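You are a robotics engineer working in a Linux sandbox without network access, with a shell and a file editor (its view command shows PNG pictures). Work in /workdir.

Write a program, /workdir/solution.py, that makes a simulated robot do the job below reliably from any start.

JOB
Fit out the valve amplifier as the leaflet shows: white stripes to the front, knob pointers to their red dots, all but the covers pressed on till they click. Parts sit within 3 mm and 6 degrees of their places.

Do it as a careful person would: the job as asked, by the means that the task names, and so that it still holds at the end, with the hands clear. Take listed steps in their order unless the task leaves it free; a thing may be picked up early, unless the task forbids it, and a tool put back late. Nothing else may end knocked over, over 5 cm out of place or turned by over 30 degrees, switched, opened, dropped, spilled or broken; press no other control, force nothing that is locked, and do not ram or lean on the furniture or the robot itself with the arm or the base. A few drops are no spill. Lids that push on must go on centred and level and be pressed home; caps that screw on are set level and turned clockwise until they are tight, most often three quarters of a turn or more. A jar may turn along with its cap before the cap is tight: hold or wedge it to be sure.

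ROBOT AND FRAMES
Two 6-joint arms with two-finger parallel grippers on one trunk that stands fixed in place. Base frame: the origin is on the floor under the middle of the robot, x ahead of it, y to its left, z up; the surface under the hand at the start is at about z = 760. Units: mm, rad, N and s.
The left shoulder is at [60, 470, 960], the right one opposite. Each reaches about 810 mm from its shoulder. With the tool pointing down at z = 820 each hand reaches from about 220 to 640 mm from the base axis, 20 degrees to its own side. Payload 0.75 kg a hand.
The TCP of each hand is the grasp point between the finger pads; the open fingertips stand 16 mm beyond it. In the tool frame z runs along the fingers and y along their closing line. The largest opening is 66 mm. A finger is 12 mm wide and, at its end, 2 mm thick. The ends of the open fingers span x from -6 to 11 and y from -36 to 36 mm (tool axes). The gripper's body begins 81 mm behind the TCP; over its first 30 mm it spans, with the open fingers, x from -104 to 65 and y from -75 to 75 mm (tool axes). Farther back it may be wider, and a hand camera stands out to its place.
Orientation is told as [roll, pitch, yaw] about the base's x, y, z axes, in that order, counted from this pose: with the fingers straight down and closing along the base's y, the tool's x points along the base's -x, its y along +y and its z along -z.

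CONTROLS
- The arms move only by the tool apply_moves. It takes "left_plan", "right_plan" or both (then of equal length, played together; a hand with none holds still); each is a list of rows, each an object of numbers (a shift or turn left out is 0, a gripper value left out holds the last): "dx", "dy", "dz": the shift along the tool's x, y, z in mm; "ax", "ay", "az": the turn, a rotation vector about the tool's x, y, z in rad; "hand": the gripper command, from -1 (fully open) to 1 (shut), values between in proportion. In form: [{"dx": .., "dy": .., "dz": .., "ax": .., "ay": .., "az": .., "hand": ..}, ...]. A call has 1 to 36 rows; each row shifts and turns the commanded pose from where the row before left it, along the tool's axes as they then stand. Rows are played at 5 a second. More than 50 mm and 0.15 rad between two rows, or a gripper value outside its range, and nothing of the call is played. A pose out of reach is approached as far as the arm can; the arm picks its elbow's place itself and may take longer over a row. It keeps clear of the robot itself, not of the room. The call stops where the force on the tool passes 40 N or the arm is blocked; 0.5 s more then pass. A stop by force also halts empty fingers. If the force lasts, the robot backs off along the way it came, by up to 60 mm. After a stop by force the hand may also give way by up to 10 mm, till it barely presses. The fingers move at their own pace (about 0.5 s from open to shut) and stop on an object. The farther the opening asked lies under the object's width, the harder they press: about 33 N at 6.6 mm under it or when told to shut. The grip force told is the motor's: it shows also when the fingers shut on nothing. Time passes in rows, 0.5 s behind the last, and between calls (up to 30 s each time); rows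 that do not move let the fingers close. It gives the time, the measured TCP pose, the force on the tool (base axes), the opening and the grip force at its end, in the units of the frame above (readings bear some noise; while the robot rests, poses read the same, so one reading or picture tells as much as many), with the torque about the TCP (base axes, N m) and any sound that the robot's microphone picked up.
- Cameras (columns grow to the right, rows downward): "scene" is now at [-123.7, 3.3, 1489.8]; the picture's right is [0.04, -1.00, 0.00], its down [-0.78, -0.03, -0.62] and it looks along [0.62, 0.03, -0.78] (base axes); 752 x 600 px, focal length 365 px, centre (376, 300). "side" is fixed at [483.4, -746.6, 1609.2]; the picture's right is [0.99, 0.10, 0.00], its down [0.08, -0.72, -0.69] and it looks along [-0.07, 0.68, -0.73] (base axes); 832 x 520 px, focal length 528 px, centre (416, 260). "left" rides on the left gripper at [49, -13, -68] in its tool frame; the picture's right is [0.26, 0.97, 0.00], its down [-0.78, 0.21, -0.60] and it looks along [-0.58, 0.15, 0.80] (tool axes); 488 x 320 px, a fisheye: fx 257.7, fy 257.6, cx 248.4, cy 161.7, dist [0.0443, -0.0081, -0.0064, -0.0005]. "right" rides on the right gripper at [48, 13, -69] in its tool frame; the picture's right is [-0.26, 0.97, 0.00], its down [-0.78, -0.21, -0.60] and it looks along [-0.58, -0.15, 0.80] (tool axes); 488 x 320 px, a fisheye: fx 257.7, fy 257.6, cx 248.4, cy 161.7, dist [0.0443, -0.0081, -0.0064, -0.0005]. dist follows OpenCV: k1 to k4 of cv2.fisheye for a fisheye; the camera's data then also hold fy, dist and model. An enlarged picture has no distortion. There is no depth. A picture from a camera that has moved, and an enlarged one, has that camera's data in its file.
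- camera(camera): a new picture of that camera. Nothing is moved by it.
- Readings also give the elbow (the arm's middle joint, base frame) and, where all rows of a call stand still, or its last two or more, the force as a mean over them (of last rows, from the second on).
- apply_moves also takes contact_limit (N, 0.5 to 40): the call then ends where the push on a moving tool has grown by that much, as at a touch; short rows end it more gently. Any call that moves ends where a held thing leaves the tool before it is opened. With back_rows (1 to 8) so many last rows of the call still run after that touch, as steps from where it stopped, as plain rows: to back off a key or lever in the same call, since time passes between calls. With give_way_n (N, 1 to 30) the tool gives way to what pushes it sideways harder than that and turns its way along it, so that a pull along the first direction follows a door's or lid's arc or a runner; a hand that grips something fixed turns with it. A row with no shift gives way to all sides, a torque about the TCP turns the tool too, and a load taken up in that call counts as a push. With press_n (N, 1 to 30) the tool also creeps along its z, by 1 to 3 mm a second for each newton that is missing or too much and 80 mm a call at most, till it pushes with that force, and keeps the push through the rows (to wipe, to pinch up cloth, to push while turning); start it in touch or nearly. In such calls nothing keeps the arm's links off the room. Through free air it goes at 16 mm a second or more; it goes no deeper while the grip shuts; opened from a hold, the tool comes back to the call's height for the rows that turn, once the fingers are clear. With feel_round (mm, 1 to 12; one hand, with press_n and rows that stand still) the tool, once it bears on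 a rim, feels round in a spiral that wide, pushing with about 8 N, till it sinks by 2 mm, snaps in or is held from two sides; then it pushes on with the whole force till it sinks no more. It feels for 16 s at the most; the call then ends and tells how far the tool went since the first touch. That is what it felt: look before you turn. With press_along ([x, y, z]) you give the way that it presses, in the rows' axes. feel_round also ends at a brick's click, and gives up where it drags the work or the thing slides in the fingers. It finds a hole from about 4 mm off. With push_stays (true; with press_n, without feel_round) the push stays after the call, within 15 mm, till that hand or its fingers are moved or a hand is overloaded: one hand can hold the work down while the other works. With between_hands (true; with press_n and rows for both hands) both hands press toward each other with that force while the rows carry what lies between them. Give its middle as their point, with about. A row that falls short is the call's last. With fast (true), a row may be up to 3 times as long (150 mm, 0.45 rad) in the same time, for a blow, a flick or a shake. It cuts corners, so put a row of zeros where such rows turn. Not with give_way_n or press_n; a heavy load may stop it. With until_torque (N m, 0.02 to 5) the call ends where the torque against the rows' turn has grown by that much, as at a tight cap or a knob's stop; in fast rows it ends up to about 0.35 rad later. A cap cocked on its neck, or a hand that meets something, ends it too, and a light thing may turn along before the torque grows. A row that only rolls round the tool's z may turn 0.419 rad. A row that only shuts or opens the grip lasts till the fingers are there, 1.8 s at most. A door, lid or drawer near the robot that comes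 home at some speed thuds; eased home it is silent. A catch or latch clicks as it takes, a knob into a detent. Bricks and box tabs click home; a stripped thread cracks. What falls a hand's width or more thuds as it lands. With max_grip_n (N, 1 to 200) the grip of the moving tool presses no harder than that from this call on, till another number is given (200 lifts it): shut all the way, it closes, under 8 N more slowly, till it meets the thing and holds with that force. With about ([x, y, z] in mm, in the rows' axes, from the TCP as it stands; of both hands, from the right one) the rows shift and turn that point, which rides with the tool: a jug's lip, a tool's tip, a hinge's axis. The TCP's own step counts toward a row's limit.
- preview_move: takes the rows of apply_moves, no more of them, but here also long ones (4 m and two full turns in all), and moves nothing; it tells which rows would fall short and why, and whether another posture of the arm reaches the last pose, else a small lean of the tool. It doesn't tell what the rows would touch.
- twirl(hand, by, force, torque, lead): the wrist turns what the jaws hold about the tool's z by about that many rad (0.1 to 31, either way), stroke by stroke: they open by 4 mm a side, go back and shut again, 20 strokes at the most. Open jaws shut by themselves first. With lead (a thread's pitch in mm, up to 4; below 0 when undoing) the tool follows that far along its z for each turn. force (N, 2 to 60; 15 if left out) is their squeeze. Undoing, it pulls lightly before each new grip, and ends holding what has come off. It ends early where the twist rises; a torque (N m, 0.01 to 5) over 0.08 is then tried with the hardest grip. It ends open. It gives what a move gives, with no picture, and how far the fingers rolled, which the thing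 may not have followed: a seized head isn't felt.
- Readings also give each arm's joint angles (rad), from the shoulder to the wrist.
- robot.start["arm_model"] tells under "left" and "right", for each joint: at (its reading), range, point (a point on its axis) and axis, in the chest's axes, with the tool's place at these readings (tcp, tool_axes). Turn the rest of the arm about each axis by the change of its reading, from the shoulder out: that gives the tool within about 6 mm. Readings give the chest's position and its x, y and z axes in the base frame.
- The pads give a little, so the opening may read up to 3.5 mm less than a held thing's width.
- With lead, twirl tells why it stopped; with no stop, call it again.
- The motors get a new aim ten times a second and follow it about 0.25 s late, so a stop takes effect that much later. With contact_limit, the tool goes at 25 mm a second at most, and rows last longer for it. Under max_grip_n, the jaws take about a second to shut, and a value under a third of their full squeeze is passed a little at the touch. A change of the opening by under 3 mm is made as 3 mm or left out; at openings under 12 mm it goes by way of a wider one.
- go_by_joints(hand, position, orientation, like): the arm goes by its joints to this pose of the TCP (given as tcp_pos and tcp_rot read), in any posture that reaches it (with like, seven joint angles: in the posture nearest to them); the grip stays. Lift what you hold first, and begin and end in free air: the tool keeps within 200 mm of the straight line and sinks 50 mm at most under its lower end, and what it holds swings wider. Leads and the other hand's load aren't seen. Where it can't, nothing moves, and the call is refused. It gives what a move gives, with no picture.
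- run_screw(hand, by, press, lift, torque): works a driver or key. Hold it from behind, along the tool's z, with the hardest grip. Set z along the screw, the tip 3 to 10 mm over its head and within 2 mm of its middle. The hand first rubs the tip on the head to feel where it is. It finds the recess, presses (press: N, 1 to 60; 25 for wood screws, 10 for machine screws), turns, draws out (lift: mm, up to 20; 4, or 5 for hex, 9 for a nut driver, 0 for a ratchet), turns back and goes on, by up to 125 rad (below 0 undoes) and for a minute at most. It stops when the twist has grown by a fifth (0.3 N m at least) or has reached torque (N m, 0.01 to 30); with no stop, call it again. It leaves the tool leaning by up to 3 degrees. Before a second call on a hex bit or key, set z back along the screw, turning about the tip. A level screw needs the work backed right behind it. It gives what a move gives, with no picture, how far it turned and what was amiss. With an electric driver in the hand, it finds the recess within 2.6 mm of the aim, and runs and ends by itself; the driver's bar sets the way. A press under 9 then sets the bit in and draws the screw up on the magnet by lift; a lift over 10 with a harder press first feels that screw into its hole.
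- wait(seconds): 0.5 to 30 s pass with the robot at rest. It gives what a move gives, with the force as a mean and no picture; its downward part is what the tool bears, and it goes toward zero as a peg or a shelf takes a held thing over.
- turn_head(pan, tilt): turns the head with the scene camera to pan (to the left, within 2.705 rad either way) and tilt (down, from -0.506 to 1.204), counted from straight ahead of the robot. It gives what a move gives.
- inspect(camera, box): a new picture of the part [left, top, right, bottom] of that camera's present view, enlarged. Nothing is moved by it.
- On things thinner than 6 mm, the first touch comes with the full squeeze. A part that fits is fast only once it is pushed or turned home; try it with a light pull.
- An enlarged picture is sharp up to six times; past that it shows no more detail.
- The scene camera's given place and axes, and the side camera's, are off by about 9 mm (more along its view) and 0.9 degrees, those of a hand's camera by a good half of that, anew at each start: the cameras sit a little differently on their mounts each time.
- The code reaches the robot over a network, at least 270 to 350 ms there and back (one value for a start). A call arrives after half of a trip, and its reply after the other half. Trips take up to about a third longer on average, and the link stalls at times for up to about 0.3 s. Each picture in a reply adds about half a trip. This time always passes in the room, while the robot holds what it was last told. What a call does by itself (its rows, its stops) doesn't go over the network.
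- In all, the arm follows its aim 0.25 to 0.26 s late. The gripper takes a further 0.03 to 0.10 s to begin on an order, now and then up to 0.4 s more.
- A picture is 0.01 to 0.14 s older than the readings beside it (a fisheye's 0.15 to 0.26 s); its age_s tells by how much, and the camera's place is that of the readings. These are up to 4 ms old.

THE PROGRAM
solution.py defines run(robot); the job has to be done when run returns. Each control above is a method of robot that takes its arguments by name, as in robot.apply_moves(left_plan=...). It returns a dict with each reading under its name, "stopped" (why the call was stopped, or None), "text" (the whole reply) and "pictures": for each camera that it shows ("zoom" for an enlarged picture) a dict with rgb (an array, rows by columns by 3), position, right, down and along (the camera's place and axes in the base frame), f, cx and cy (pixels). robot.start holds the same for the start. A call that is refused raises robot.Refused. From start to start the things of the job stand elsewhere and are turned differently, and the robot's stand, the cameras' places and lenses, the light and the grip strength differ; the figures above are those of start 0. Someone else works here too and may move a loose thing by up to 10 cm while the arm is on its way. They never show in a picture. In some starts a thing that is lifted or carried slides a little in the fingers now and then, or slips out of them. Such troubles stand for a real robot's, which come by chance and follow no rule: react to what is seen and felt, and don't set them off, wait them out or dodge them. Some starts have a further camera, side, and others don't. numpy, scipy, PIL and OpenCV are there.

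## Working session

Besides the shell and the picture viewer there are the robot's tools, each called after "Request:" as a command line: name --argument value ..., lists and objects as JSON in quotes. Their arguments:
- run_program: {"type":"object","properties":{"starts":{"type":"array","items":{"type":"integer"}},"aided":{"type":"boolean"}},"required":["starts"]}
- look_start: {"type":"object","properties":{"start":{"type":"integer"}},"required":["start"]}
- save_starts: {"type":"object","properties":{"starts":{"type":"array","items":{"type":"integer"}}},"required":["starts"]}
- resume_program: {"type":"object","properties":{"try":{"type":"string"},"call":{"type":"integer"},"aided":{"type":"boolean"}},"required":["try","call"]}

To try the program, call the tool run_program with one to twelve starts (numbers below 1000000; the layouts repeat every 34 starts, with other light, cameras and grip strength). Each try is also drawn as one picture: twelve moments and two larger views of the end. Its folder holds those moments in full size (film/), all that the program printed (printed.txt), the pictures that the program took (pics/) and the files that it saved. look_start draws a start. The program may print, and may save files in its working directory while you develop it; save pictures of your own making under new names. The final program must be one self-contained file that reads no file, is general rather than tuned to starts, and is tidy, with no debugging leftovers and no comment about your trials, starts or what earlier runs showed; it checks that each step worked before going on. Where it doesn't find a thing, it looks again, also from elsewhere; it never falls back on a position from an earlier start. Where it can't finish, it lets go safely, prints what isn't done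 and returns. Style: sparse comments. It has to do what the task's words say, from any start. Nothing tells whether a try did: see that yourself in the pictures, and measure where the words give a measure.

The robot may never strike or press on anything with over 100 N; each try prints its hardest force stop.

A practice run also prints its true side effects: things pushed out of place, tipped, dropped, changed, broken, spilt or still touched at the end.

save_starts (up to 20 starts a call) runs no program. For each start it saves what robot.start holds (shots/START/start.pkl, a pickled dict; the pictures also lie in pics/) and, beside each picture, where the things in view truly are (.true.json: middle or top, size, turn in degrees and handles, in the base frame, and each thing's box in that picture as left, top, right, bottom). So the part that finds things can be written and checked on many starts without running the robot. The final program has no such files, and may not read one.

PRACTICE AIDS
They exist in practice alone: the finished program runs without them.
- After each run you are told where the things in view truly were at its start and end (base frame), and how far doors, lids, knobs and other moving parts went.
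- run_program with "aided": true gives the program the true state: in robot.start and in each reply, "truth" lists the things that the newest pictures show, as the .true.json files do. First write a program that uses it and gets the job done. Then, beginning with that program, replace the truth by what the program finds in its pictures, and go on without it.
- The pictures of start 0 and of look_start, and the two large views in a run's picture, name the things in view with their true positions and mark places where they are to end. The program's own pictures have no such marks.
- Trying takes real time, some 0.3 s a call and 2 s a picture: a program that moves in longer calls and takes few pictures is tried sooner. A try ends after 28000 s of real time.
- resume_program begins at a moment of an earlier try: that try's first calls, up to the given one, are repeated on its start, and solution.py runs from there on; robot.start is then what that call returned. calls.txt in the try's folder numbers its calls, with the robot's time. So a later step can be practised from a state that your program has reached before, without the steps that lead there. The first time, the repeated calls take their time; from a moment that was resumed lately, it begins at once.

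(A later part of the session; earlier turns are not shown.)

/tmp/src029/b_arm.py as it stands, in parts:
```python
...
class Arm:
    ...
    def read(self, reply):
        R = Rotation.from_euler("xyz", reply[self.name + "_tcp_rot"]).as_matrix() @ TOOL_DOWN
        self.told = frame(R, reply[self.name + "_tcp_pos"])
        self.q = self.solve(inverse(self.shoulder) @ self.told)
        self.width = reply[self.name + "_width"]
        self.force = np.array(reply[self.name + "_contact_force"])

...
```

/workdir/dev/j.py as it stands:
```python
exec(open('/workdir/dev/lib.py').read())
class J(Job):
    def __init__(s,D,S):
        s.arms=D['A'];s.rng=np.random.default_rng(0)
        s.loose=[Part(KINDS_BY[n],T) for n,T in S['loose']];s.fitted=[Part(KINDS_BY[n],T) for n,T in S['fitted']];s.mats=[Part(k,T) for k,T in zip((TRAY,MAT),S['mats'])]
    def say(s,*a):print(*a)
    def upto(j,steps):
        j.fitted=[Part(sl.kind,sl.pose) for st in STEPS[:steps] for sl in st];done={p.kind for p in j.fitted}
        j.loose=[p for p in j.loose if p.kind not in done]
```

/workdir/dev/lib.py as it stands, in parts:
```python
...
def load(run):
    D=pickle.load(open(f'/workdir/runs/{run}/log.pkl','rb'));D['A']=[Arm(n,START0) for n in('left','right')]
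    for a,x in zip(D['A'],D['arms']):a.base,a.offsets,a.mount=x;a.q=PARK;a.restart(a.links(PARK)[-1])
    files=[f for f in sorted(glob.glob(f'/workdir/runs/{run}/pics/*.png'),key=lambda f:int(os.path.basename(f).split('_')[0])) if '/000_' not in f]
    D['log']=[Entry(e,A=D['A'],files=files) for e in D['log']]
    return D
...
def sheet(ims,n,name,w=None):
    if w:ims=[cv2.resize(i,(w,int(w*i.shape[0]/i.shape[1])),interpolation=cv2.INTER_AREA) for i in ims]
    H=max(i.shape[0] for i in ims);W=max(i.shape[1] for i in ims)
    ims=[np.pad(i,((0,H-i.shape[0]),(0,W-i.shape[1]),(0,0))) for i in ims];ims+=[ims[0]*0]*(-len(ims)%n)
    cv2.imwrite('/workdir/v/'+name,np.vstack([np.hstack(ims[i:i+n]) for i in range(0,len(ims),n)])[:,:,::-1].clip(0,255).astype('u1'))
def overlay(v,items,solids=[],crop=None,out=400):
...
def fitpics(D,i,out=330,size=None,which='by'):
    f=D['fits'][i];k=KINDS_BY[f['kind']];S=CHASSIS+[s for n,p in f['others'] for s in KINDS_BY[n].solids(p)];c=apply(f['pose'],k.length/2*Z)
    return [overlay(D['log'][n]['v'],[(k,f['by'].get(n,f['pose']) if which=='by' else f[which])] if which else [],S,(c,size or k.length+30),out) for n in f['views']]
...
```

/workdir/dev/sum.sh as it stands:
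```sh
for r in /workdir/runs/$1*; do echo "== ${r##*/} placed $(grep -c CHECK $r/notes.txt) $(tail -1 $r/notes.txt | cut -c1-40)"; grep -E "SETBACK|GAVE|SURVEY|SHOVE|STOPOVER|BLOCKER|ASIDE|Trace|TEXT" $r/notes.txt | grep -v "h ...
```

Request:
run_program --starts '[7,14,19,25,113,114,117,118,119,120]'

```text
start 7: the program ran to its end; ended at 2462 s after 1401 calls; force stops 0; side effects: none; picture: runs/030_start7/film.png
truly, at the start (base frame, mm): transformer cover middle [574.0, -189.0, 792.0], turned -87.0 degrees; transformer cover middle [580.0, -299.0, 792.0], turned -87.0 degrees; power valve middle [393.0, 392.0, 811.0], turned -93.0 degrees; power valve middle [484.0, 315.0, 811.0], turned -93.0 degrees; power valve middle [479.0, 243.0, 811.0], turned -93.0 degrees; power valve middle [578.0, 309.0, 811.0], turned -93.0 degrees; driver valve middle [423.0, 186.0, 775.0], turned -62.0 degrees; driver valve middle [488.0, 387.0, 799.0], turned -93.0 degrees; rectifier valve middle [560.0, 224.0, 817.0], turned 112.0 degrees; capacitor middle [417.0, 298.0, 783.0], turned -7.0 degrees; capacitor middle [536.0, 303.0, 783.0], turned 7.0 degrees; valve shield middle [474.0, -193.0, 786.0], turned -131.0 degrees; valve shield middle [513.0, -348.0, 786.0], turned 156.0 degrees; amplifier knob middle [388.0, -184.0, 776.0], turned -87.0 degrees; amplifier knob middle [402.0, -247.0, 776.0], turned -135.0 degrees; amplifier knob middle [396.0, -323.0, 776.0], turned -87.0 degrees
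truly, at the end (base frame, mm): transformer cover middle [546.0, -79.0, 828.0], turned 0.0 degrees; transformer cover middle [547.0, 129.0, 828.0], turned -90.0 degrees; power valve middle [480.0, -6.0, 847.0], turned -90.0 degrees; power valve middle [480.0, -68.0, 847.0], turned -91.0 degrees; power valve middle [480.0, 56.0, 847.0], turned -90.0 degrees; power valve middle [480.0, 118.0, 847.0], turned -91.0 degrees; driver valve middle [416.0, 78.0, 835.0], turned -91.0 degrees; driver valve middle [416.0, -28.0, 835.0], turned -90.0 degrees; rectifier valve middle [547.0, 25.0, 853.0], turned -90.0 degrees; capacitor middle [547.0, -22.0, 837.0], turned -90.0 degrees; capacitor middle [547.0, 72.0, 837.0], turned -91.0 degrees; valve shield middle [416.0, 78.0, 838.0], turned -98.0 degrees; valve shield middle [416.0, -28.0, 838.0], turned -94.0 degrees; amplifier knob middle [414.0, 25.0, 816.0], turned -91.0 degrees; amplifier knob middle [414.0, 133.0, 816.0], turned -91.0 degrees; amplifier knob middle [414.0, -83.0, 816.0], turned -89.0 degrees

start 14: the program ran to its end; ended at 2251 s after 1326 calls; force stops 0; side effects: amp can0 is still touched; picture: runs/030_start14/film.png
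truly, at the start (base frame, mm): transformer cover middle [575.0, -108.0, 792.0], turned -89.0 degrees; transformer cover middle [572.0, -199.0, 792.0], turned -165.0 degrees; power valve middle [363.0, 610.0, 775.0], turned 92.0 degrees; power valve middle [480.0, 405.0, 811.0], turned -90.0 degrees; power valve middle [465.0, 307.0, 783.0], turned 20.0 degrees; power valve middle [575.0, 405.0, 811.0], turned -90.0 degrees; driver valve middle [385.0, 333.0, 799.0], turned -90.0 degrees; driver valve middle [480.0, 477.0, 799.0], turned -90.0 degrees; rectifier valve middle [575.0, 333.0, 817.0], turned -90.0 degrees; capacitor middle [388.0, 441.0, 783.0], turned 54.0 degrees; capacitor middle [615.0, 463.0, 783.0], turned -31.0 degrees; valve shield middle [450.0, -158.0, 786.0], turned -127.0 degrees; valve shield middle [580.0, -276.0, 786.0], turned -167.0 degrees; amplifier knob middle [390.0, -96.0, 776.0], turned -89.0 degrees; amplifier knob middle [391.0, -166.0, 776.0], turned -89.0 degrees; amplifier knob middle [406.0, -222.0, 776.0], turned 19.0 degrees
truly, at the end (base frame, mm): transformer cover middle [547.0, 228.0, 828.0], turned 0.0 degrees; transformer cover middle [547.0, 21.0, 828.0], turned -90.0 degrees; power valve middle [480.0, 156.0, 847.0], turned -89.0 degrees; power valve middle [480.0, 32.0, 849.0], turned -105.0 degrees; power valve middle [480.0, 218.0, 847.0], turned -90.0 degrees; power valve middle [480.0, 94.0, 847.0], turned -90.0 degrees; driver valve middle [416.0, 178.0, 835.0], turned -90.0 degrees; driver valve middle [416.0, 72.0, 835.0], turned -90.0 degrees; rectifier valve middle [547.0, 125.0, 853.0], turned -90.0 degrees; capacitor middle [547.0, 172.0, 837.0], turned -90.0 degrees; capacitor middle [547.0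, 78.0, 837.0], turned -89.0 degrees; valve shield middle [319.0, -497.0, 1070.0], turned -169.0 degrees; valve shield middle [609.0, -362.0, 779.0], turned 109.0 degrees; amplifier knob middle [414.0, 233.0, 816.0], turned -93.0 degrees; amplifier knob middle [414.0, 125.0, 816.0], turned -92.0 degrees; amplifier knob middle [414.0, 17.0, 816.0], turned -90.0 degrees

start 19: the program ran to its end; ended at 2044 s after 1230 calls; force stops 0; side effects: none; picture: runs/030_start19/film.png
truly, at the start (base frame, mm): transformer cover middle [470.0, -223.0, 792.0], turned -90.0 degrees; transformer cover middle [469.0, -333.0, 792.0], turned -90.0 degrees; power valve middle [285.0, 377.0, 811.0], turned -90.0 degrees; power valve middle [380.0, 305.0, 811.0], turned -90.0 degrees; power valve middle [380.0, 233.0, 811.0], turned -90.0 degrees; power valve middle [475.0, 305.0, 811.0], turned -90.0 degrees; driver valve middle [285.0, 233.0, 799.0], turned -90.0 degrees; driver valve middle [380.0, 377.0, 799.0], turned -90.0 degrees; rectifier valve middle [448.0, 178.0, 778.0], turned -88.0 degrees; capacitor middle [328.0, 324.0, 783.0], turned -68.0 degrees; capacitor middle [437.0, 366.0, 783.0], turned -26.0 degrees; valve shield middle [396.0, -206.0, 786.0], turned -105.0 degrees; valve shield middle [372.0, -299.0, 786.0], turned 122.0 degrees; amplifier knob middle [285.0, -206.0, 776.0], turned -90.0 degrees; amplifier knob middle [284.0, -276.0, 776.0], turned -90.0 degrees; amplifier knob middle [275.0, -360.0, 776.0], turned -156.0 degrees
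truly, at the end (base frame, mm): transformer cover middle [447.0, -78.0, 828.0], turned 90.0 degrees; transformer cover middle [447.0, 127.0, 828.0], turned 0.0 degrees; power valve middle [380.0, 56.0, 847.0], turned -90.0 degrees; power valve middle [380.0, -6.0, 847.0], turned -90.0 degrees; power valve middle [380.0, 118.0, 847.0], turned -89.0 degrees; power valve middle [380.0, -68.0, 847.0], turned -90.0 degrees; driver valve middle [316.0, 78.0, 835.0], turned -90.0 degrees; driver valve middle [316.0, -28.0, 835.0], turned -90.0 degrees; rectifier valve middle [447.0, 25.0, 853.0], turned -90.0 degrees; capacitor middle [447.0, 72.0, 837.0], turned -90.0 degrees; capacitor middle [447.0, -22.0, 837.0], turned -89.0 degrees; valve shield middle [316.0, 78.0, 838.0], turned -102.0 degrees; valve shield middle [316.0, -28.0, 838.0], turned -118.0 degrees; amplifier knob middle [314.0, -83.0, 816.0], turned -89.0 degrees; amplifier knob middle [314.0, 133.0, 816.0], turned -91.0 degrees; amplifier knob middle [314.0, 25.0, 816.0], turned -92.0 degrees

start 25: the program ran to its end; ended at 2204 s after 1344 calls; force stops 0; side effects: none; picture: runs/030_start25/film.png
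truly, at the start (base frame, mm): transformer cover middle [482.0, -202.0, 792.0], turned -92.0 degrees; transformer cover middle [482.0, -329.0, 792.0], turned -62.0 degrees; power valve middle [303.0, 353.0, 782.0], turned 119.0 degrees; power valve middle [380.0, 305.0, 811.0], turned -90.0 degrees; power valve middle [380.0, 233.0, 811.0], turned -90.0 degrees; power valve middle [475.0, 305.0, 811.0], turned -90.0 degrees; driver valve middle [285.0, 233.0, 799.0], turned -90.0 degrees; driver valve middle [380.0, 377.0, 799.0], turned -90.0 degrees; rectifier valve middle [498.0, 177.0, 778.0], turned -93.0 degrees; capacitor middle [326.0, 288.0, 783.0], turned 130.0 degrees; capacitor middle [502.0, 398.0, 783.0], turned -153.0 degrees; valve shield middle [419.0, -204.0, 786.0], turned -94.0 degrees; valve shield middle [387.0, -324.0, 802.0], turned -92.0 degrees; amplifier knob middle [311.0, -200.0, 776.0], turned -15.0 degrees; amplifier knob middle [295.0, -250.0, 776.0], turned -92.0 degrees; amplifier knob middle [292.0, -320.0, 776.0], turned -92.0 degrees
truly, at the end (base frame, mm): transformer cover middle [447.0, 128.0, 828.0], turned 0.0 degrees; transformer cover middle [446.0, -79.0, 828.0], turned 180.0 degrees; power valve middle [380.0, 118.0, 847.0], turned -90.0 degrees; power valve middle [380.0, -6.0, 847.0], turned -91.0 degrees; power valve middle [380.0, 56.0, 847.0], turned -90.0 degrees; power valve middle [380.0, -68.0, 847.0], turned -91.0 degrees; driver valve middle [316.0, 78.0, 835.0], turned -90.0 degrees; driver valve middle [316.0, -28.0, 835.0], turned -93.0 degrees; rectifier valve middle [447.0, 25.0, 853.0], turned -90.0 degrees; capacitor middle [447.0, -22.0, 837.0], turned -90.0 degrees; capacitor middle [447.0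, 72.0, 837.0], turned -89.0 degrees; valve shield middle [316.0, -28.0, 838.0], turned -49.0 degrees; valve shield middle [316.0, 78.0, 838.0], turned -77.0 degrees; amplifier knob middle [314.0, 25.0, 816.0], turned -91.0 degrees; amplifier knob middle [314.0, -83.0, 816.0], turned -90.0 degrees; amplifier knob middle [314.0, 133.0, 816.0], turned -90.0 degrees

start 113: the program ran to its end; ended at 1879 s after 1146 calls; force stops 0; side effects: none; picture: runs/030_start113/film.png
truly, at the start (base frame, mm): transformer cover middle [483.0, -158.0, 792.0], turned -95.0 degrees; transformer cover middle [473.0, -268.0, 792.0], turned -95.0 degrees; power valve middle [280.0, 447.0, 811.0], turned -90.0 degrees; power valve middle [388.0, 344.0, 782.0], turned -75.0 degrees; power valve middle [375.0, 303.0, 811.0], turned -90.0 degrees; power valve middle [470.0, 374.0, 811.0], turned -90.0 degrees; driver valve middle [280.0, 303.0, 799.0], turned -90.0 degrees; driver valve middle [375.0, 447.0, 799.0], turned -90.0 degrees; rectifier valve middle [470.0, 302.0, 817.0], turned -90.0 degrees; capacitor middle [295.0, 335.0, 783.0], turned -85.0 degrees; capacitor middle [503.0, 448.0, 783.0], turned -7.0 degrees; valve shield middle [361.0, -174.0, 786.0], turned -109.0 degrees; valve shield middle [382.0, -275.0, 802.0], turned -95.0 degrees; amplifier knob middle [300.0, -127.0, 776.0], turned -95.0 degrees; amplifier knob middle [294.0, -197.0, 776.0], turned -95.0 degrees; amplifier knob middle [288.0, -267.0, 776.0], turned -95.0 degrees
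truly, at the end (base frame, mm): transformer cover middle [447.0, 178.0, 828.0], turned -1.0 degrees; transformer cover middle [446.0, -28.0, 828.0], turned 90.0 degrees; power valve middle [380.0, 106.0, 847.0], turned -90.0 degrees; power valve middle [380.0, 168.0, 847.0], turned -89.0 degrees; power valve middle [380.0, -18.0, 847.0], turned -89.0 degrees; power valve middle [380.0, 44.0, 847.0], turned -90.0 degrees; driver valve middle [316.0, 22.0, 835.0], turned -91.0 degrees; driver valve middle [316.0, 128.0, 835.0], turned -91.0 degrees; rectifier valve middle [447.0, 75.0, 853.0], turned -90.0 degrees; capacitor middle [447.0, 28.0, 837.0], turned -90.0 degrees; capacitor middle [447.0, 122.0, 837.0], turned -90.0 degrees; valve shield middle [316.0, 128.0, 838.0], turned -123.0 degrees; valve shield middle [316.0, 22.0, 838.0], turned -35.0 degrees; amplifier knob middle [314.0, 183.0, 816.0], turned -90.0 degrees; amplifier knob middle [314.0, 75.0, 816.0], turned -91.0 degrees; amplifier knob middle [314.0, -33.0, 816.0], turned -89.0 degrees

start 114: the program ran to its end; ended at 3678 s after 2094 calls; force stops 0; side effects: none; picture: runs/030_start114/film.png
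truly, at the start (base frame, mm): transformer cover middle [472.0, -167.0, 792.0], turned -88.0 degrees; transformer cover middle [477.0, -276.0, 792.0], turned -88.0 degrees; power valve middle [285.0, 427.0, 811.0], turned -90.0 degrees; power valve middle [380.0, 355.0, 811.0], turned -90.0 degrees; power valve middle [360.0, 308.0, 782.0], turned 127.0 degrees; power valve middle [475.0, 355.0, 811.0], turned -90.0 degrees; driver valve middle [316.0, 338.0, 783.0], turned 169.0 degrees; driver valve middle [380.0, 427.0, 799.0], turned -90.0 degrees; rectifier valve middle [475.0, 283.0, 817.0], turned -90.0 degrees; capacitor middle [349.0, 360.0, 783.0], turned 0.0 degrees; capacitor middle [455.0, 458.0, 783.0], turned 130.0 degrees; valve shield middle [350.0, -191.0, 786.0], turned 20.0 degrees; valve shield middle [363.0, -263.0, 786.0], turned -12.0 degrees; amplifier knob middle [305.0, -140.0, 776.0], turned -84.0 degrees; amplifier knob middle [290.0, -229.0, 776.0], turned -88.0 degrees; amplifier knob middle [293.0, -299.0, 776.0], turned -88.0 degrees
truly, at the end (base frame, mm): transformer cover middle [474.0, 395.0, 800.0], turned 105.0 degrees; transformer cover middle [446.0, 179.0, 828.0], turned 0.0 degrees; power valve middle [380.0, -18.0, 847.0], turned -90.0 degrees; power valve middle [379.0, 283.0, 811.0], turned -91.0 degrees; power valve middle [358.0, 307.0, 783.0], turned 129.0 degrees; power valve middle [498.0, 316.0, 786.0], turned -157.0 degrees; driver valve middle [313.0, 337.0, 783.0], turned 169.0 degrees; driver valve middle [376.0, 427.0, 799.0], turned -89.0 degrees; rectifier valve middle [447.0, 75.0, 853.0], turned -90.0 degrees; capacitor middle [447.0, 122.0, 837.0], turned -90.0 degrees; capacitor middle [447.0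, 28.0, 837.0], turned -90.0 degrees; valve shield middle [352.0, -194.0, 787.0], turned -69.0 degrees; valve shield middle [364.0, -260.0, 787.0], turned 75.0 degrees; amplifier knob middle [305.0, -140.0, 776.0], turned -84.0 degrees; amplifier knob middle [290.0, -229.0, 776.0], turned -88.0 degrees; amplifier knob middle [293.0, -299.0, 776.0], turned -88.0 degrees

start 117: the program ran to its end; ended at 3582 s after 2143 calls; force stops 0; side effects: none; picture: runs/030_start117/film.png
truly, at the start (base frame, mm): transformer cover middle [570.0, -255.0, 792.0], turned -90.0 degrees; transformer cover middle [570.0, -365.0, 792.0], turned -90.0 degrees; power valve middle [401.0, 321.0, 811.0], turned -86.0 degrees; power valve middle [501.0, 255.0, 811.0], turned -86.0 degrees; power valve middle [505.0, 183.0, 811.0], turned -86.0 degrees; power valve middle [606.0, 290.0, 782.0], turned -108.0 degrees; driver valve middle [411.0, 177.0, 799.0], turned -86.0 degrees; driver valve middle [496.0, 327.0, 799.0], turned -86.0 degrees; rectifier valve middle [600.0, 189.0, 817.0], turned -86.0 degrees; capacitor middle [380.0, 231.0, 783.0], turned 16.0 degrees; capacitor middle [591.0, 333.0, 801.0], turned -87.0 degrees; valve shield middle [490.0, -278.0, 786.0], turned -60.0 degrees; valve shield middle [496.0, -421.0, 786.0], turned -45.0 degrees; amplifier knob middle [398.0, -223.0, 776.0], turned -74.0 degrees; amplifier knob middle [385.0, -310.0, 776.0], turned -90.0 degrees; amplifier knob middle [379.0, -393.0, 776.0], turned -28.0 degrees
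truly, at the end (base frame, mm): transformer cover middle [546.0, -128.0, 828.0], turned 0.0 degrees; transformer cover middle [547.0, 79.0, 828.0], turned -90.0 degrees; power valve middle [479.0, 6.0, 847.0], turned -90.0 degrees; power valve middle [479.0, -56.0, 847.0], turned -90.0 degrees; power valve middle [480.0, 68.0, 847.0], turned -90.0 degrees; power valve middle [479.0, -118.0, 847.0], turned -91.0 degrees; driver valve middle [416.0, 28.0, 835.0], turned -90.0 degrees; driver valve middle [415.0, -78.0, 835.0], turned -90.0 degrees; rectifier valve middle [546.0, -25.0, 853.0], turned -90.0 degrees; capacitor middle [546.0, -72.0, 837.0], turned -90.0 degrees; capacitor middle [547.0, 22.0, 837.0], turned -91.0 degrees; valve shield middle [416.0, 28.0, 838.0], turned -120.0 degrees; valve shield middle [415.0, -78.0, 838.0], turned -89.0 degrees; amplifier knob middle [414.0, 83.0, 816.0], turned -91.0 degrees; amplifier knob middle [413.0, -25.0, 816.0], turned -89.0 degrees; amplifier knob middle [413.0, -133.0, 816.0], turned -98.0 degrees

start 118: the program ran to its end; ended at 1883 s after 1185 calls; force stops 0; side effects: none; picture: runs/030_start118/film.png
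truly, at the start (base frame, mm): transformer cover middle [469.0, -289.0, 792.0], turned -170.0 degrees; transformer cover middle [470.0, -415.0, 792.0], turned -90.0 degrees; power valve middle [320.0, 289.0, 811.0], turned -96.0 degrees; power valve middle [408.0, 208.0, 811.0], turned -96.0 degrees; power valve middle [400.0, 137.0, 811.0], turned -96.0 degrees; power valve middle [502.0, 199.0, 811.0], turned -96.0 degrees; driver valve middle [322.0, 115.0, 783.0], turned -101.0 degrees; driver valve middle [379.0, 249.0, 783.0], turned -151.0 degrees; rectifier valve middle [495.0, 127.0, 817.0], turned -96.0 degrees; capacitor middle [313.0, 218.0, 801.0], turned -96.0 degrees; capacitor middle [522.0, 299.0, 783.0], turned -155.0 degrees; valve shield middle [348.0, -354.0, 786.0], turned 44.0 degrees; valve shield middle [400.0, -417.0, 786.0], turned 177.0 degrees; amplifier knob middle [286.0, -271.0, 776.0], turned -141.0 degrees; amplifier knob middle [285.0, -360.0, 776.0], turned -90.0 degrees; amplifier knob middle [285.0, -430.0, 776.0], turned -90.0 degrees
truly, at the end (base frame, mm): transformer cover middle [448.0, 28.0, 828.0], turned -180.0 degrees; transformer cover middle [447.0, -178.0, 828.0], turned -90.0 degrees; power valve middle [380.0, -44.0, 847.0], turned -90.0 degrees; power valve middle [380.0, 18.0, 847.0], turned -91.0 degrees; power valve middle [380.0, -168.0, 847.0], turned -90.0 degrees; power valve middle [380.0, -106.0, 847.0], turned -89.0 degrees; driver valve middle [316.0, -22.0, 835.0], turned -90.0 degrees; driver valve middle [316.0, -128.0, 835.0], turned -89.0 degrees; rectifier valve middle [447.0, -75.0, 853.0], turned -90.0 degrees; capacitor middle [447.0, -28.0, 837.0], turned -90.0 degrees; capacitor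 middle [447.0, -122.0, 837.0], turned -90.0 degrees; valve shield middle [316.0, -128.0, 838.0], turned -112.0 degrees; valve shield middle [316.0, -22.0, 838.0], turned -82.0 degrees; amplifier knob middle [314.0, -75.0, 816.0], turned -88.0 degrees; amplifier knob middle [314.0, 33.0, 816.0], turned -92.0 degrees; amplifier knob middle [314.0, -183.0, 816.0], turned -88.0 degrees

start 119: the program ran to its end; ended at 2229 s after 1291 calls; force stops 0; side effects: none; picture: runs/030_start119/film.png
truly, at the start (base frame, mm): transformer cover middle [524.0, -114.0, 792.0], turned -90.0 degrees; transformer cover middle [525.0, -224.0, 792.0], turned -90.0 degrees; power valve middle [342.0, 487.0, 811.0], turned -88.0 degrees; power valve middle [439.0, 418.0, 811.0], turned -88.0 degrees; power valve middle [423.0, 317.0, 783.0], turned -5.0 degrees; power valve middle [534.0, 421.0, 811.0], turned -88.0 degrees; driver valve middle [346.0, 343.0, 799.0], turned -88.0 degrees; driver valve middle [437.0, 490.0, 799.0], turned -88.0 degrees; rectifier valve middle [536.0, 349.0, 817.0], turned -88.0 degrees; capacitor middle [344.0, 415.0, 801.0], turned -88.0 degrees; capacitor middle [532.0, 493.0, 801.0], turned -88.0 degrees; valve shield middle [398.0, -151.0, 786.0], turned 69.0 degrees; valve shield middle [466.0, -205.0, 786.0], turned 65.0 degrees; amplifier knob middle [320.0, -84.0, 776.0], turned -7.0 degrees; amplifier knob middle [340.0, -171.0, 776.0], turned -90.0 degrees; amplifier knob middle [340.0, -241.0, 776.0], turned -90.0 degrees
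truly, at the end (base frame, mm): transformer cover middle [497.0, 22.0, 828.0], turned -90.0 degrees; transformer cover middle [497.0, 228.0, 828.0], turned -1.0 degrees; power valve middle [430.0, 94.0, 847.0], turned -90.0 degrees; power valve middle [430.0, 32.0, 847.0], turned -90.0 degrees; power valve middle [430.0, 218.0, 847.0], turned -90.0 degrees; power valve middle [430.0, 156.0, 847.0], turned -90.0 degrees; driver valve middle [366.0, 72.0, 835.0], turned -90.0 degrees; driver valve middle [366.0, 178.0, 835.0], turned -90.0 degrees; rectifier valve middle [497.0, 125.0, 853.0], turned -90.0 degrees; capacitor middle [497.0, 78.0, 837.0], turned -90.0 degrees; capacitor middle [497.0, 172.0, 837.0], turned -90.0 degrees; valve shield middle [366.0, 72.0, 838.0], turned 144.0 degrees; valve shield middle [366.0, 178.0, 838.0], turned 171.0 degrees; amplifier knob middle [364.0, 233.0, 816.0], turned -89.0 degrees; amplifier knob middle [364.0, 125.0, 816.0], turned -89.0 degrees; amplifier knob middle [364.0, 17.0, 816.0], turned -89.0 degrees

start 120: the program ran to its end; ended at 1790 s after 1133 calls; force stops 0; side effects: none; picture: runs/030_start120/film.png
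truly, at the start (base frame, mm): transformer cover middle [520.0, -305.0, 792.0], turned -90.0 degrees; transformer cover middle [534.0, -433.0, 792.0], turned -85.0 degrees; power valve middle [335.0, 287.0, 811.0], turned -94.0 degrees; power valve middle [425.0, 209.0, 811.0], turned -94.0 degrees; power valve middle [420.0, 137.0, 811.0], turned -94.0 degrees; power valve middle [520.0, 203.0, 811.0], turned -94.0 degrees; driver valve middle [325.0, 144.0, 799.0], turned -94.0 degrees; driver valve middle [430.0, 281.0, 799.0], turned -94.0 degrees; rectifier valve middle [515.0, 131.0, 817.0], turned -94.0 degrees; capacitor middle [371.0, 230.0, 783.0], turned 123.0 degrees; capacitor middle [487.0, 293.0, 783.0], turned 45.0 degrees; valve shield middle [446.0, -293.0, 786.0], turned 120.0 degrees; valve shield middle [453.0, -368.0, 786.0], turned 99.0 degrees; amplifier knob middle [335.0, -290.0, 776.0], turned -90.0 degrees; amplifier knob middle [317.0, -359.0, 776.0], turned 102.0 degrees; amplifier knob middle [330.0, -410.0, 776.0], turned -88.0 degrees
truly, at the end (base frame, mm): transformer cover middle [497.0, -179.0, 828.0], turned 0.0 degrees; transformer cover middle [497.0, 28.0, 828.0], turned -90.0 degrees; power valve middle [430.0, -106.0, 847.0], turned -90.0 degrees; power valve middle [430.0, -44.0, 847.0], turned -91.0 degrees; power valve middle [430.0, -168.0, 847.0], turned -90.0 degrees; power valve middle [430.0, 18.0, 847.0], turned -91.0 degrees; driver valve middle [366.0, -128.0, 835.0], turned -90.0 degrees; driver valve middle [366.0, -22.0, 835.0], turned -90.0 degrees; rectifier valve middle [497.0, -75.0, 853.0], turned -90.0 degrees; capacitor middle [497.0, -28.0, 837.0], turned -90.0 degrees; capacitor middle [497.0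, -122.0, 837.0], turned -89.0 degrees; valve shield middle [366.0, -22.0, 838.0], turned -71.0 degrees; valve shield middle [366.0, -128.0, 838.0], turned -118.0 degrees; amplifier knob middle [364.0, -75.0, 816.0], turned -89.0 degrees; amplifier knob middle [364.0, 33.0, 816.0], turned -92.0 degrees; amplifier knob middle [364.0, -183.0, 816.0], turned -90.0 degrees
```

```bash
cd /workdir; sh dev/sum.sh 030 125 22
```

```text
== 030_start113 placed 16 [1870|119] FINAL valve shield True [ 0.1
[217|56] SURVEY missing min 0.33
== 030_start114 placed 5 [3677|283] CHECK power valve True True [
[215|59] SURVEY missing min 0.25
[271|60] TEXT appl stopped in row 11 (right hand): the held thing left the tool; the commanded pose is now the measured one
[272|60] SETBACK transformer cover the arm was stopped on its way
[395|70] SURVEY missing min 0.25
[726|72] SETBACK transformer cover it would not go in
[993|73] SETBACK transformer cover it would not go in
[993|73] ASIDE transformer cover [ 71.7 214.3 35.6] 0
[1795|79] ASIDE transformer cover [ 96.5 328.1 8.5] 0
[1955|105] SURVEY missing transformer cover min 0.25
[2204|125] SURVEY missing transformer cover min 0.25
[2204|125] SETBACK transformer cover the part was not found
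[2344|143] SETBACK transformer cover the part was not found
[3004|232] GAVE UP transformer cover: the part was not found
[3223|264] BLOCKER 1 power valve [ 0.6 280.1 52.4]
[3270|265] ASIDE power valve [ -1.5 208.3 10. ] 11
== 030_start117 placed 64 [3572|135] FINAL valve shield True [-0. 
[220|53] SURVEY missing min 0.4
[1812|99] SETBACK amplifier knob the part does not sit right
[2058|104] SETBACK amplifier knob the part does not sit right
[3301|127] GAVE UP amplifier knob: the part does not sit right
== 030_start118 placed 16 [1874|119] FINAL valve shield True [ 0. 
[211|65] SURVEY missing min 0.28
== 030_start119 placed 18 [2218|132] FINAL valve shield True [ 0. 
[227|61] SURVEY missing min 0.31
[1915|114] SETBACK valve shield the part is no longer there
[2039|127] SURVEY missing min 0.46
== 030_start120 placed 16 [1781|108] FINAL valve shield True [ 0.1
[213|58] SURVEY missing min 0.28
[1324|95] SETBACK amplifier knob the part sits in the hand otherwise than planned
== 030_start14 placed 14 [2244|142] fit 98 [-2.4 0.7 -1.3 -0.1 0.
[208|67] SURVEY missing min 0.36
[532|80] SURVEY missing min 0.36
[1787|127] STOPOVER 14.27 inf [-132. -100. 0.]
[2061|135] SETBACK valve shield the part is not where the hand took it
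[2090|136] SETBACK valve shield the part is not where the hand took it
[2118|138] ASIDE valve shield [ -39.7 -231.4 27. ] 0
[2139|139] TEXT appl heard: pop
[2201|141] ASIDE valve shield [ -64.6 -183.9 27.1] 0
[2231|142] GAVE UP valve shield: the part is not where the hand took it
[2231|142] ASIDE valve shield [ -6.2 -241.4 27. ] 0
== 030_start19 placed 16 [2034|146] FINAL valve shield True [ 0. 
[213|65] SURVEY missing min 0.3
[795|92] BLOCKER 1 power valve [ 0.5 207.9 52.6]
[824|92] ASIDE power valve [ 95.4 207.9 9.4] 11
[914|99] SHOVE rectifier valve [ 67.5 153.6 19.1] [30. 0.6 0. ] 44.95 [ 0.3 -0.1 -1. ] [ 0.1 -1. 0.1] [-5.4 4.3 0.4]
[1550|132] STOPOVER 11.83 inf [-132. 0. 0.]
== 030_start25 placed 18 [2195|129] FINAL valve shield True [ 0.1
[213|66] SURVEY missing min 0.3
[362|67] TEXT appl stopped in row 10 (right hand): the force on the tool changed by as much as was asked; the commanded pose 
[1514|109] ASIDE amplifier knob [ -88. -346.2 8.4] 0
== 030_start7 placed 17 [2452|175] FINAL valve shield True [ 0. 
[214|66] SURVEY missing min 0.3
[620|88] BLOCKER 1 power valve [ 96.8 284.5 50.9]
[652|89] ASIDE power valve [100.8 356.7 8.7] 11
[1240|122] SURVEY missing min 0.3
[1726|154] SHOVE driver valve [-53.6 149.7 15.5] [-59.9 -2.7 -0. ] 74.2 [-0.1 -0.4 -0.9] [-0.9 -0.4 0.3] [ 6.7 -2.5 -3.2]
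[1960|161] STOPOVER 12.35 inf [-132. 0. 0.]
```

```bash
cd /workdir && awk -F'[[|]' '$2>=215 && $2<=520' runs/030_start114/notes.txt | cut -c1-140; echo ...; awk -F'[[|]' '$2>=985 && $2<=2000' runs/030_start114/notes.txt | grep -v "settled\|probe" | cut -c1-140 | head -60
```

```text
[215|59] SURVEY missing min 0.25 mats [ 0.7 279.9 -0. ] [ 7. -299.9 2.2]
[215|60] PLAN transformer cover [ 94.6 -241.5 31.5] up True right 9.97 h36/t45 h34/t30
[252|60] fit 0 [-0.5 0.8 1.9 -0.8 0.8 -0. ] 0.77 263 0.01 2.08
[260|60] pick pick [ 0.5 -0.3 0.6 0.5 0.3 -0. ] [-6. -1.7 2.4]
[260|60] settled 0 [-0.4 0.7 -0.1]
[263|60] width 53.0
[266|60] fit 1 [ 0. 0.2 0.7 0.2 1.3 -0.4] 0.7 257 0.1 2.23
[266|60] PLAN transformer cover [ 95.3 -239.7 61.4] up True right 8.08 h36/t45 h34/t30
[271|60] TEXT appl stopped in row 11 (right hand): the held thing left the tool; the commanded pose is now the measured one
[272|60] SETBACK transformer cover the arm was stopped on its way
[395|70] SURVEY missing min 0.25 mats [ 0.5 280.1 0. ] [ 7.7 -300. 2.3]
[395|70] PLAN transformer cover [ 95.6 -236.5 30.3] up True right 13.04 h34/t30 h33/t45
[411|70] fit 2 [-0.6 1.9 0.9 -0.1 0.4 -0.8] 0.8 202 0.01 2.43
[419|70] pick pick [ 1.5 0.7 -0.9 -0.4 0.1 -0.4] [-2.1 -1.1 2.6]
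[424|70] settled 2 [0.1 0.1 0.2]
[427|70] width 53.0
[431|70] fit 3 [ 0. -1.1 1.1 -0.2 0.5 -0.3] 0.79 223 0.1 2.4
[431|71] PLAN transformer cover [ 94.5 -235.6 61.3] up True right 12.56 h35/t30 h36/t45
[446|71] fit 4 [ 0.1 -0. 1.8 0.5 0.4 -0.1] 0.78 331 0.01 1.0 0.85
[454|71] meet [ 0.6 0.5 0.9 -0.4 -0.1 0.3]
[454|71] settled 0 [-0.2 -1.1 -0.5]
[458|71] widths 53.0 53.0
[470|71] fit 5 [ 0.5 0.1 -0.7 -0. -0. 0.3] 0.76 227 0.05 1.03
[470|71] PLAN transformer cover [-72. 14.2 174. ] up True left 5.24 h37/t45
[483|71] fit 6 [-0.1 -0.2 -0.2 0. 0.1 -0.2] 0.84 132 0.4 0.03
[492|71] settled 2 [-0.4 0.1 -0.2]
[496|71] probe 0 [-1.3 -1.1 -1. -0.5 0.1 -0.6] [-0.7 -0.3 5.2]
[499|71] fit 7 [ 0.1 0.3 -0.1 0.3 -0. -0.1] 0.84 132 0.29 0.02
[505|71] settled 1 [ 0.1 -0.5 -1.2]
[508|71] probe 1 [-2. -1. -1.1 -0.4 0. -1. ] [-0.6 -1.6 6.1]
[512|71] fit 8 [-0.1 -0.2 0. -0.1 0.1 -0. ] 0.84 134 0.37 0.02
[518|72] settled 1 [ 0.4 -0.1 -0. ]
...
[993|73] SETBACK transformer cover it would not go in
[993|73] ASIDE transformer cover [ 71.7 214.3 35.6] 0
[1002|73] fit 14 [ 0.2 1.9 -2.5 5.9 0.6 0. ] 0.76 112 0.03
[1017|73] down [-0.1 1.4 -1.1 0.1 0.4 0.6] [-1.6 -0.8 0.8]
[1029|74] STILL? transformer cover [ 49.6 208.4 37. ] 0.71 146 4.09
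[1060|75] fit 15 [-0.2 -1. -1.3 -0.5 0.1 -0.1] 0.77 650 0.7 0.38 0.43 0.25 0.27
[1060|75] study 0.44 True 0.0
[1060|75] PLAN transformer cover [ 46.9 207.9 36.1] lying True left 2.99 h34/t30
[1068|76] fit 16 [ 0.2 0.1 0.3 -0.2 0. 0.4] 0.85 81 0.0
[1076|76] pick pick [ 1. -0.9 0.6 0.4 -0. -0.1] [-2.4 3.2 2.7]
[1079|76] width 53.0
[1083|76] fit 17 [-0. -0.5 -0.3 -1. 0.2 -0.8] 0.85 111 0.01 0.62
[1083|76] PLAN transformer cover [ 47. 207.4 67.1] lying True left 1.52 h34/t29
[1092|76] fit 18 [-0.3 0.5 -0. 1.6 -0.1 -0.1] 0.89 218 0.4 0.05
[1104|76] fit 19 [-0. 0.1 -0. 0.2 0.1 -0. ] 0.89 219 0.36 0.03
[1117|76] fit 20 [-0.1 0.3 0. 0.6 0.3 0. ] 0.89 219 0.28 0.02
[1194|76] fit 21 [-0.1 0.3 -0.1 1.6 0.1 0.3] 0.89 219 0.5 0.06
[1299|77] SETBACK transformer cover it would not go in
[1299|77] PLAN transformer cover [ 69.3 102.7 126.4] up True left 1.61 h34/t32
[1302|77] fit 22 [ 0.3 0.5 -0.9 2. -0.3 0.7] 0.9 221 0.35 0.03
[1313|77] fit 23 [-0.1 0.6 -0.1 1.3 -0.1 0. ] 0.91 221 0.39 0.04
[1326|77] fit 24 [ 0.2 0. 0.1 0.2 -0. 0.1] 0.89 221 0.28 0.02
[1418|77] fit 25 [ 0. 0.5 -0.1 1.1 0.1 0.1] 0.9 221 0.16 0.01
[1542|78] SETBACK transformer cover it would not go in
[1542|78] PLAN transformer cover [ 68.4 102.6 128.4] up True left 3.44 h34/t34
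[1552|78] fit 26 [-0.1 0.4 -0.3 1.2 0.9 0.2] 0.88 159 0.18 0.02
[1567|78] fit 27 [-0.3 -0.7 0.2 -0.5 -0.2 0. ] 0.88 157 0.55 0.05
[1580|78] fit 28 [-0. 0.4 -0.1 0. 0.2 0. ] 0.88 156 0.15 0.01
[1674|79] fit 29 [ 0.2 0.4 -0.5 -0.3 -0.2 0.1] 0.89 157 0.17 0.01
[1795|79] SETBACK transformer cover it would not go in
[1795|79] ASIDE transformer cover [ 96.5 328.1 8.5] 0
[1809|80] fit 30 [-0.2 0.7 -1.7 0.7 -1.1 0.1] 0.81 198 0.03 0.97
[1827|80] down [ 4.5 -1.6 3.9 -0.9 -1.6 -0.1] [-3.9 -0.7 33. ]
[1840|80] STILL? power valve [ 95.5 280.1 52.5] 0.07 126 1.68
[1840|80] STILL? transformer cover [100.9 327.9 36.4] 0.13 115 2.02
[1955|105] SURVEY missing transformer cover min 0.25 mats [ -2.5 279.8 0.6] [ 7.3 -300.4 2.2]
[1955|106] PLAN transformer cover [ 98.9 -351. 31.9] up True right 8.79 h33/t60 h34/t15
[1987|106] fit 31 [ 1.6 0.4 1.9 -0.3 -0.1 0.7] 0.56 144 0.02 2.54
[1995|106] pick pick [ 0.5 1.8 -0.5 -0.2 0.1 0.7] [-3.2 -3. 1.7]
[2000|106] width 53.0
```

View /workdir/runs/030_start114/film.png

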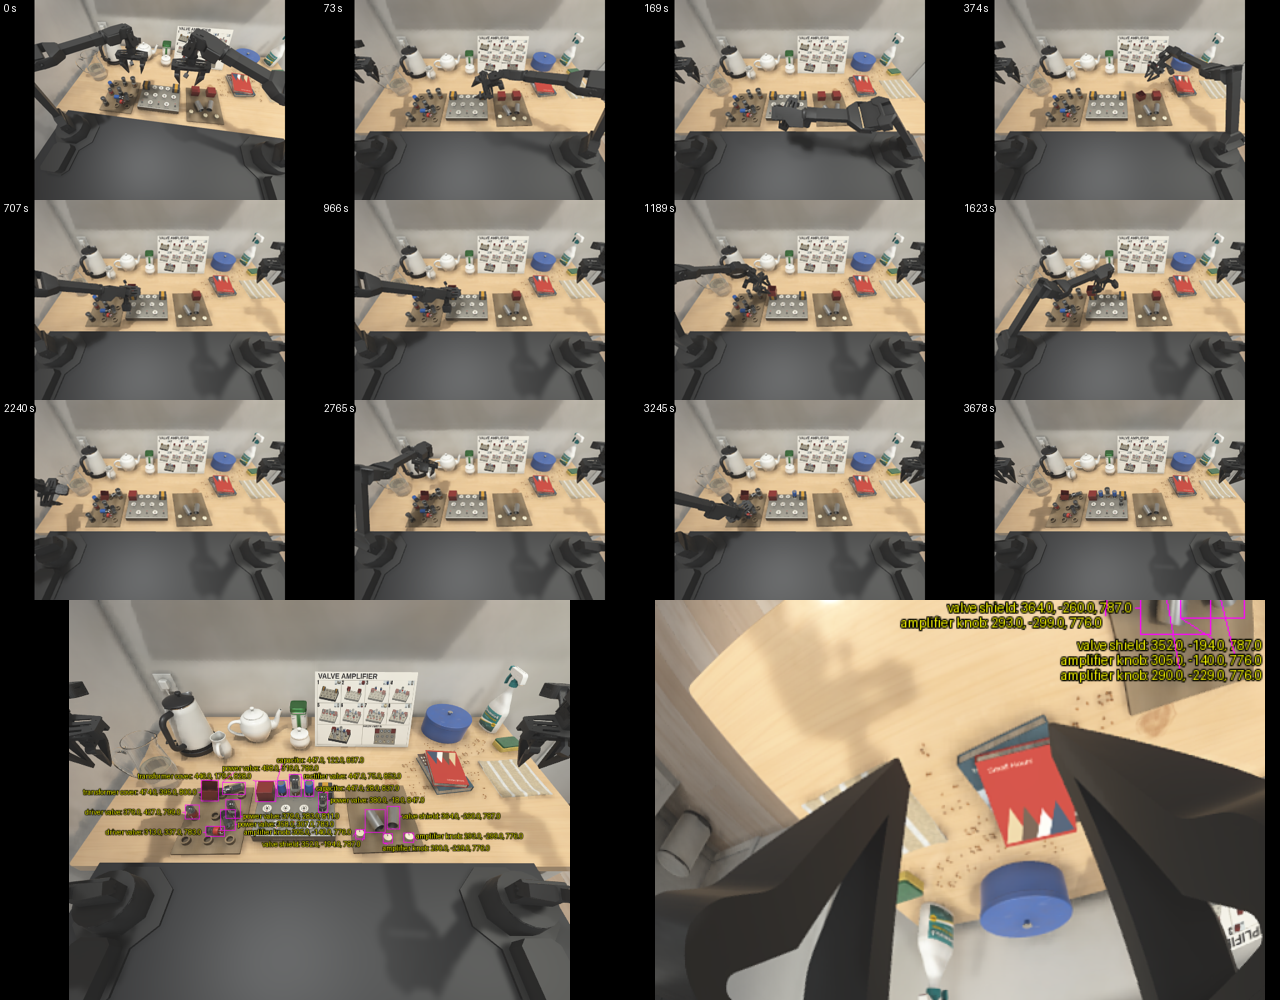

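```bash
cd /workdir && cat > /tmp/a.py <<'E'
exec(open('/workdir/dev/j.py').read())
D=load('030_start114');ims=[]
for i in (0,2,4,15):ims+=fitpics(D,i,260,95,None)[:4]
S=D['surveys'][2];c=np.array([94,320,40.]);ims.append(overlay(D['log'][S['views'][0]]['v'],[],[],(c,160),260))
sheet(ims,6,'a.png')
E
python3 /tmp/a.py
```

```text
(no output)
```

View /workdir/v/a.png

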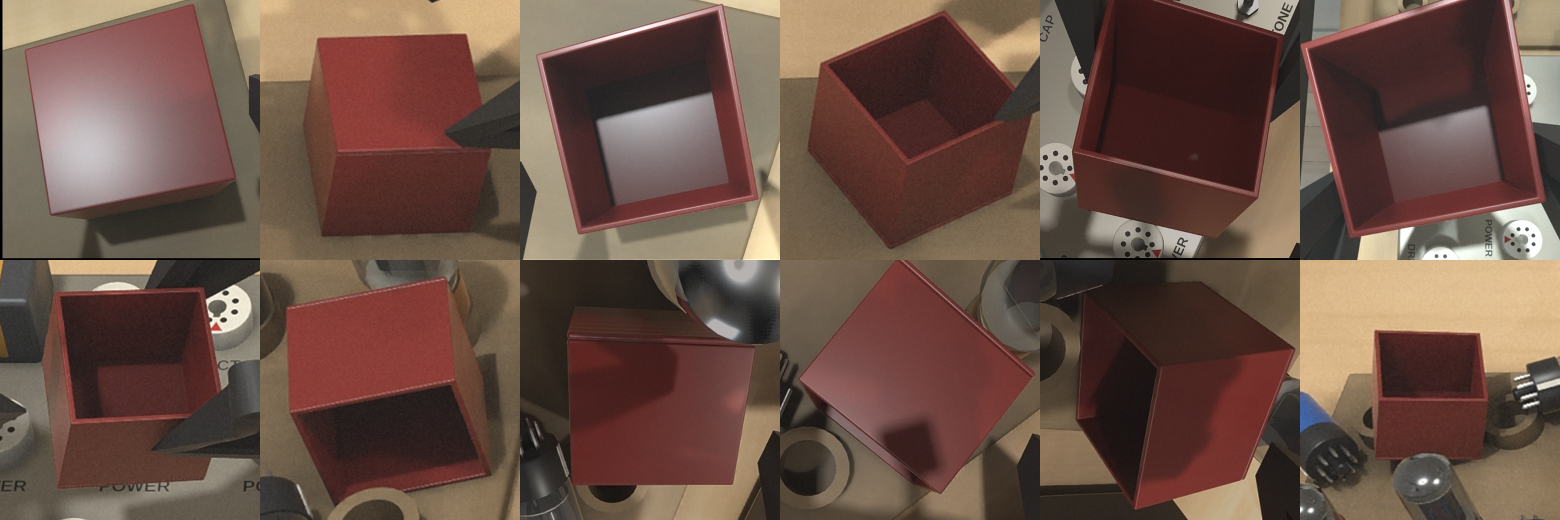

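```bash
cd /workdir && awk -F'[[|]' '$2>=2005' runs/030_start14/notes.txt | cut -c1-140 | head -32; echo; awk -F'[[|]' '$2>=1500 && $2<=1700' runs/030_start117/notes.txt | cut -c1-120; grep CHECK runs/030_start117/notes.txt | sed -n '14,50p' | awk '{printf "%s ", $NF}'
```

```text
[2021|133] fit 86 [-1.2 2.5 -0.1 -0. -0. 0.1] 0.67 740 1.21 0.38 1.07 1.03 0.21
[2021|133] study 0.52 True 11.21
[2021|134] PLAN valve shield [ -26.1 -284.6 27.4] lying True right 5.7 h13/t90 h56/t0
[2032|134] fit 87 [ 0.3 -0.6 0.2 0.1 0.1 0. ] 0.7 216 0.0 0.65
[2039|134] pick pick [ 0.2 -0.3 1.1 -0. 0.1 -0.3] [2.5 0.8 0.8]
[2039|134] settled 0 [ 0.1 -0.4 -1.1]
[2042|134] width 34.9
[2045|134] fit 88 [ 0.8 -0.8 -0. -0.5 -0.2 0. ] 0.71 182 0.06 0.84
[2045|135] PLAN valve shield [ -27.1 -283.9 55.5] lying True right 5.7 h13/t90 h56/t0
[2061|135] fit 89 [ 1. 0.3 -0.5 -0.2 -1.8 -0. ] 0.14 239 0.0 0.34 1.23
[2061|135] SETBACK valve shield the part is not where the hand took it
[2061|136] PLAN valve shield [ -68. -100.8 200. ] up True right 5.7 h13/t90 h42/t0
[2090|136] fit 90 [ 0.2 2.1 0.1 0. 0.8 -0.1] 0.12 287 0.01 0.72 0.29
[2090|136] SETBACK valve shield the part is not where the hand took it
[2090|137] PLAN valve shield [ -70.3 -157. 175. ] lying True right 5.7 h13/t90 h42/t0
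[2118|137] fit 91 [ 0.4 0.2 0.1 0.7 -0.4 0. ] 0.12 261 0.01 1.36 0.81
[2118|137] SETBACK valve shield the part is not where the hand took it
[2118|138] ASIDE valve shield [ -39.7 -231.4 27. ] 0
[2132|138] fit 92 [-3.2 1.1 2.4 0.8 1.4 -0.1] 0.14 99 0.01 0.06
[2132|138] PLAN valve shield [ -35.9 -262.4 63.5] lying True right 5.7 h13/t90 h42/t0
[2139|139] TEXT appl heard: pop
[2148|139] fit 93 [-0.3 1.2 1.5 0.9 4.2 -0. ] 0.16 286 0.0 0.69 0.56
[2148|139] SETBACK valve shield the part is not where the hand took it
[2148|139] PLAN valve shield [-62.5 -68.2 162.6] lying True right 5.7 h13/t90 h56/t0
[2178|140] fit 94 [-1. 1. 1. 0.1 -1.2 -0. ] 0.22 201 0.01 1.48 0.46
[2178|140] SETBACK valve shield the part is not where the hand took it
[2178|140] PLAN valve shield [ -33.4 -164.6 180.5] lying True right 5.7 h13/t90 h56/t0
[2201|141] fit 95 [-1. 1.8 1.5 -1.2 -1.2 -0.1] 0.18 241 0.01 0.75 1.04
[2201|141] SETBACK valve shield the part is not where the hand took it
[2201|141] ASIDE valve shield [ -64.6 -183.9 27.1] 0
[2215|141] fit 96 [-0.9 3.5 0.1 -0.2 -5.1 -0.3] 0.17 106 0.04 0.05
[2215|141] PLAN valve shield [ -66. -211.7 59.9] lying True right 5.7 h13/t90 h56/t0

[1508|94] fit 64 [-0.4 -0.6 -0.4 -0. -0.1 -0. ] 0.87 94 mark 0 0.74 0.0 0.63
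[1515|94] pick pick [-0.6 -0.4 1.3 -0. -0.6 -0.1] [-2.1 0.3 2.9]
[1515|94] settled 0 [-0.5 0.5 -1.3]
[1518|94] width 25.2
[1521|94] fit 65 [ 0.3 -2. 0. -1.5 -0.5 0. ] 0.84 72 mark -1 0.65 0.04 0.21
[1521|94] PLAN amplifier knob [ -98.9 -368.7 46.7] up True right 5.13 h10/t1
[1528|94] fit 66 [-0. 0. 0.3 -0.3 -0.2 0. ] 0.72 54 mark -2 0.52 0.18 0.02
[1534|94] settled 1 [ 0.4 -0.4 -0.8]
[1537|94] probe 0 [-0.3 0.5 -2.8 -0.1 0.4 0.1] [-0.5 -1.7 6. ]
[1540|94] down [0. 0.1 1.7 0.1 0.4 0.3] [-0.4 0.8 2.6]
[1543|94] press 8 [ 0.2 0.1 -0.3] [ 0. -0.1 -0.2] F [3.1 3.1 9. ]
[1546|94] press 16 [ 0.1 -0. -0.3] [ 0.2 0.1 -0.2] F [ 2.2 2.1 10.8]
[1548|94] press 23 [-0.3 -0.4 -1.6] [-0.2 0.4 -0.2] F [-0.4 -2.4 15.9]
[1550|94] TEXT appl heard: snap
[1551|94] press 29 [ 0.2 -0.4 -2.5] [-0.1 -0.1 0. ] F [ 0.9 -0.2 22.4]
[1566|95] fit 67 [ 0. -0. 0.6 0. -0. -0. ] 0.79 50 mark -8 0.98 0.0
[1566|95] CHECK amplifier knob True True [ 0. -0. 0.6] -7.2
[1576|95] fit 68 [ 0.8 -0.2 -0.2 0.1 -0. 0. ] 0.79 80 mark -2 0.73 0.0 0.55
[1583|95] pick pick [0.9 0.1 1.3 0.2 0.4 0.4] [1.2 0.8 2.7]
[1585|95] settled 1 [-0.7 -0.1 -0.5]
[1588|95] width 25.8
[1603|95] fit 69 [ 0. -0.1 0.6 0. -0. -0. ] 0.77 50 mark -7 0.98 0.0
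[1603|95] CHECK amplifier knob True True [ 0. -0.1 0.6] -7.15
[1613|96] fit 70 [ 0.5 -0.3 -0.3 0.1 -0. -0. ] 0.8 80 mark 1 0.70 0.0 0.3
[1620|96] pick pick [ 0.9 0.8 0. -0.2 -0.1 0.1] [1.1 1.4 2.7]
[1620|96] settled 0 [0.9 0.7 0.2]
[1623|96] width 25.8
[1638|96] fit 71 [ 0. -0.1 0.6 0. -0. -0. ] 0.78 50 mark -8 0.98 0.0
[1638|96] CHECK amplifier knob True True [ 0. -0.1 0.6] -7.19
[1649|96] fit 72 [ 0.2 -0.1 -0.3 0. -0. 0. ] 0.81 79 mark -2 0.72 0.0 0.05
[1656|96] pick pick [ 1.8 -0.2 0.1 0.1 0.4 -0.3] [1.7 0.7 3.4]
[1659|96] settled 1 [-0.2 -0.3 -0.3]
[1661|96] width 25.8
[1676|97] fit 73 [ 0. -0.1 0.6 0. -0. 0. ] 0.8 50 mark -10 0.98 0.0
[1676|97] CHECK amplifier knob True True [ 0. -0.1 0.6] -7.13
[1687|97] fit 74 [ 0.5 -0.2 -0.5 0. -0. 0. ] 0.74 73 mark 1 0.74 0.0 0.24
[1694|97] pick pick [-0.2 0.1 0.1 -0.1 -0.3 0.4] [0.8 2. 3.4]
[1694|97] settled 0 [ 0. -0.2 -0.1]
[1696|97] width 25.5
-7.2 -7.15 -7.19 -7.13 -7.19 -7.21 -7.21 -7.22 -7.23 -7.29 -7.25 -7.21 -7.2 -7.22 -7.17 -7.25 -7.21 -7.15 -7.21 -7.18 -7.24 -7.23 -7.19 -7.2 -7.18 -7.23 -7.16 -7.2 -7.24 -7.3 -7.3 -7.27 -7.21 -7.25 -7.27 -7.23 -7.26 
```

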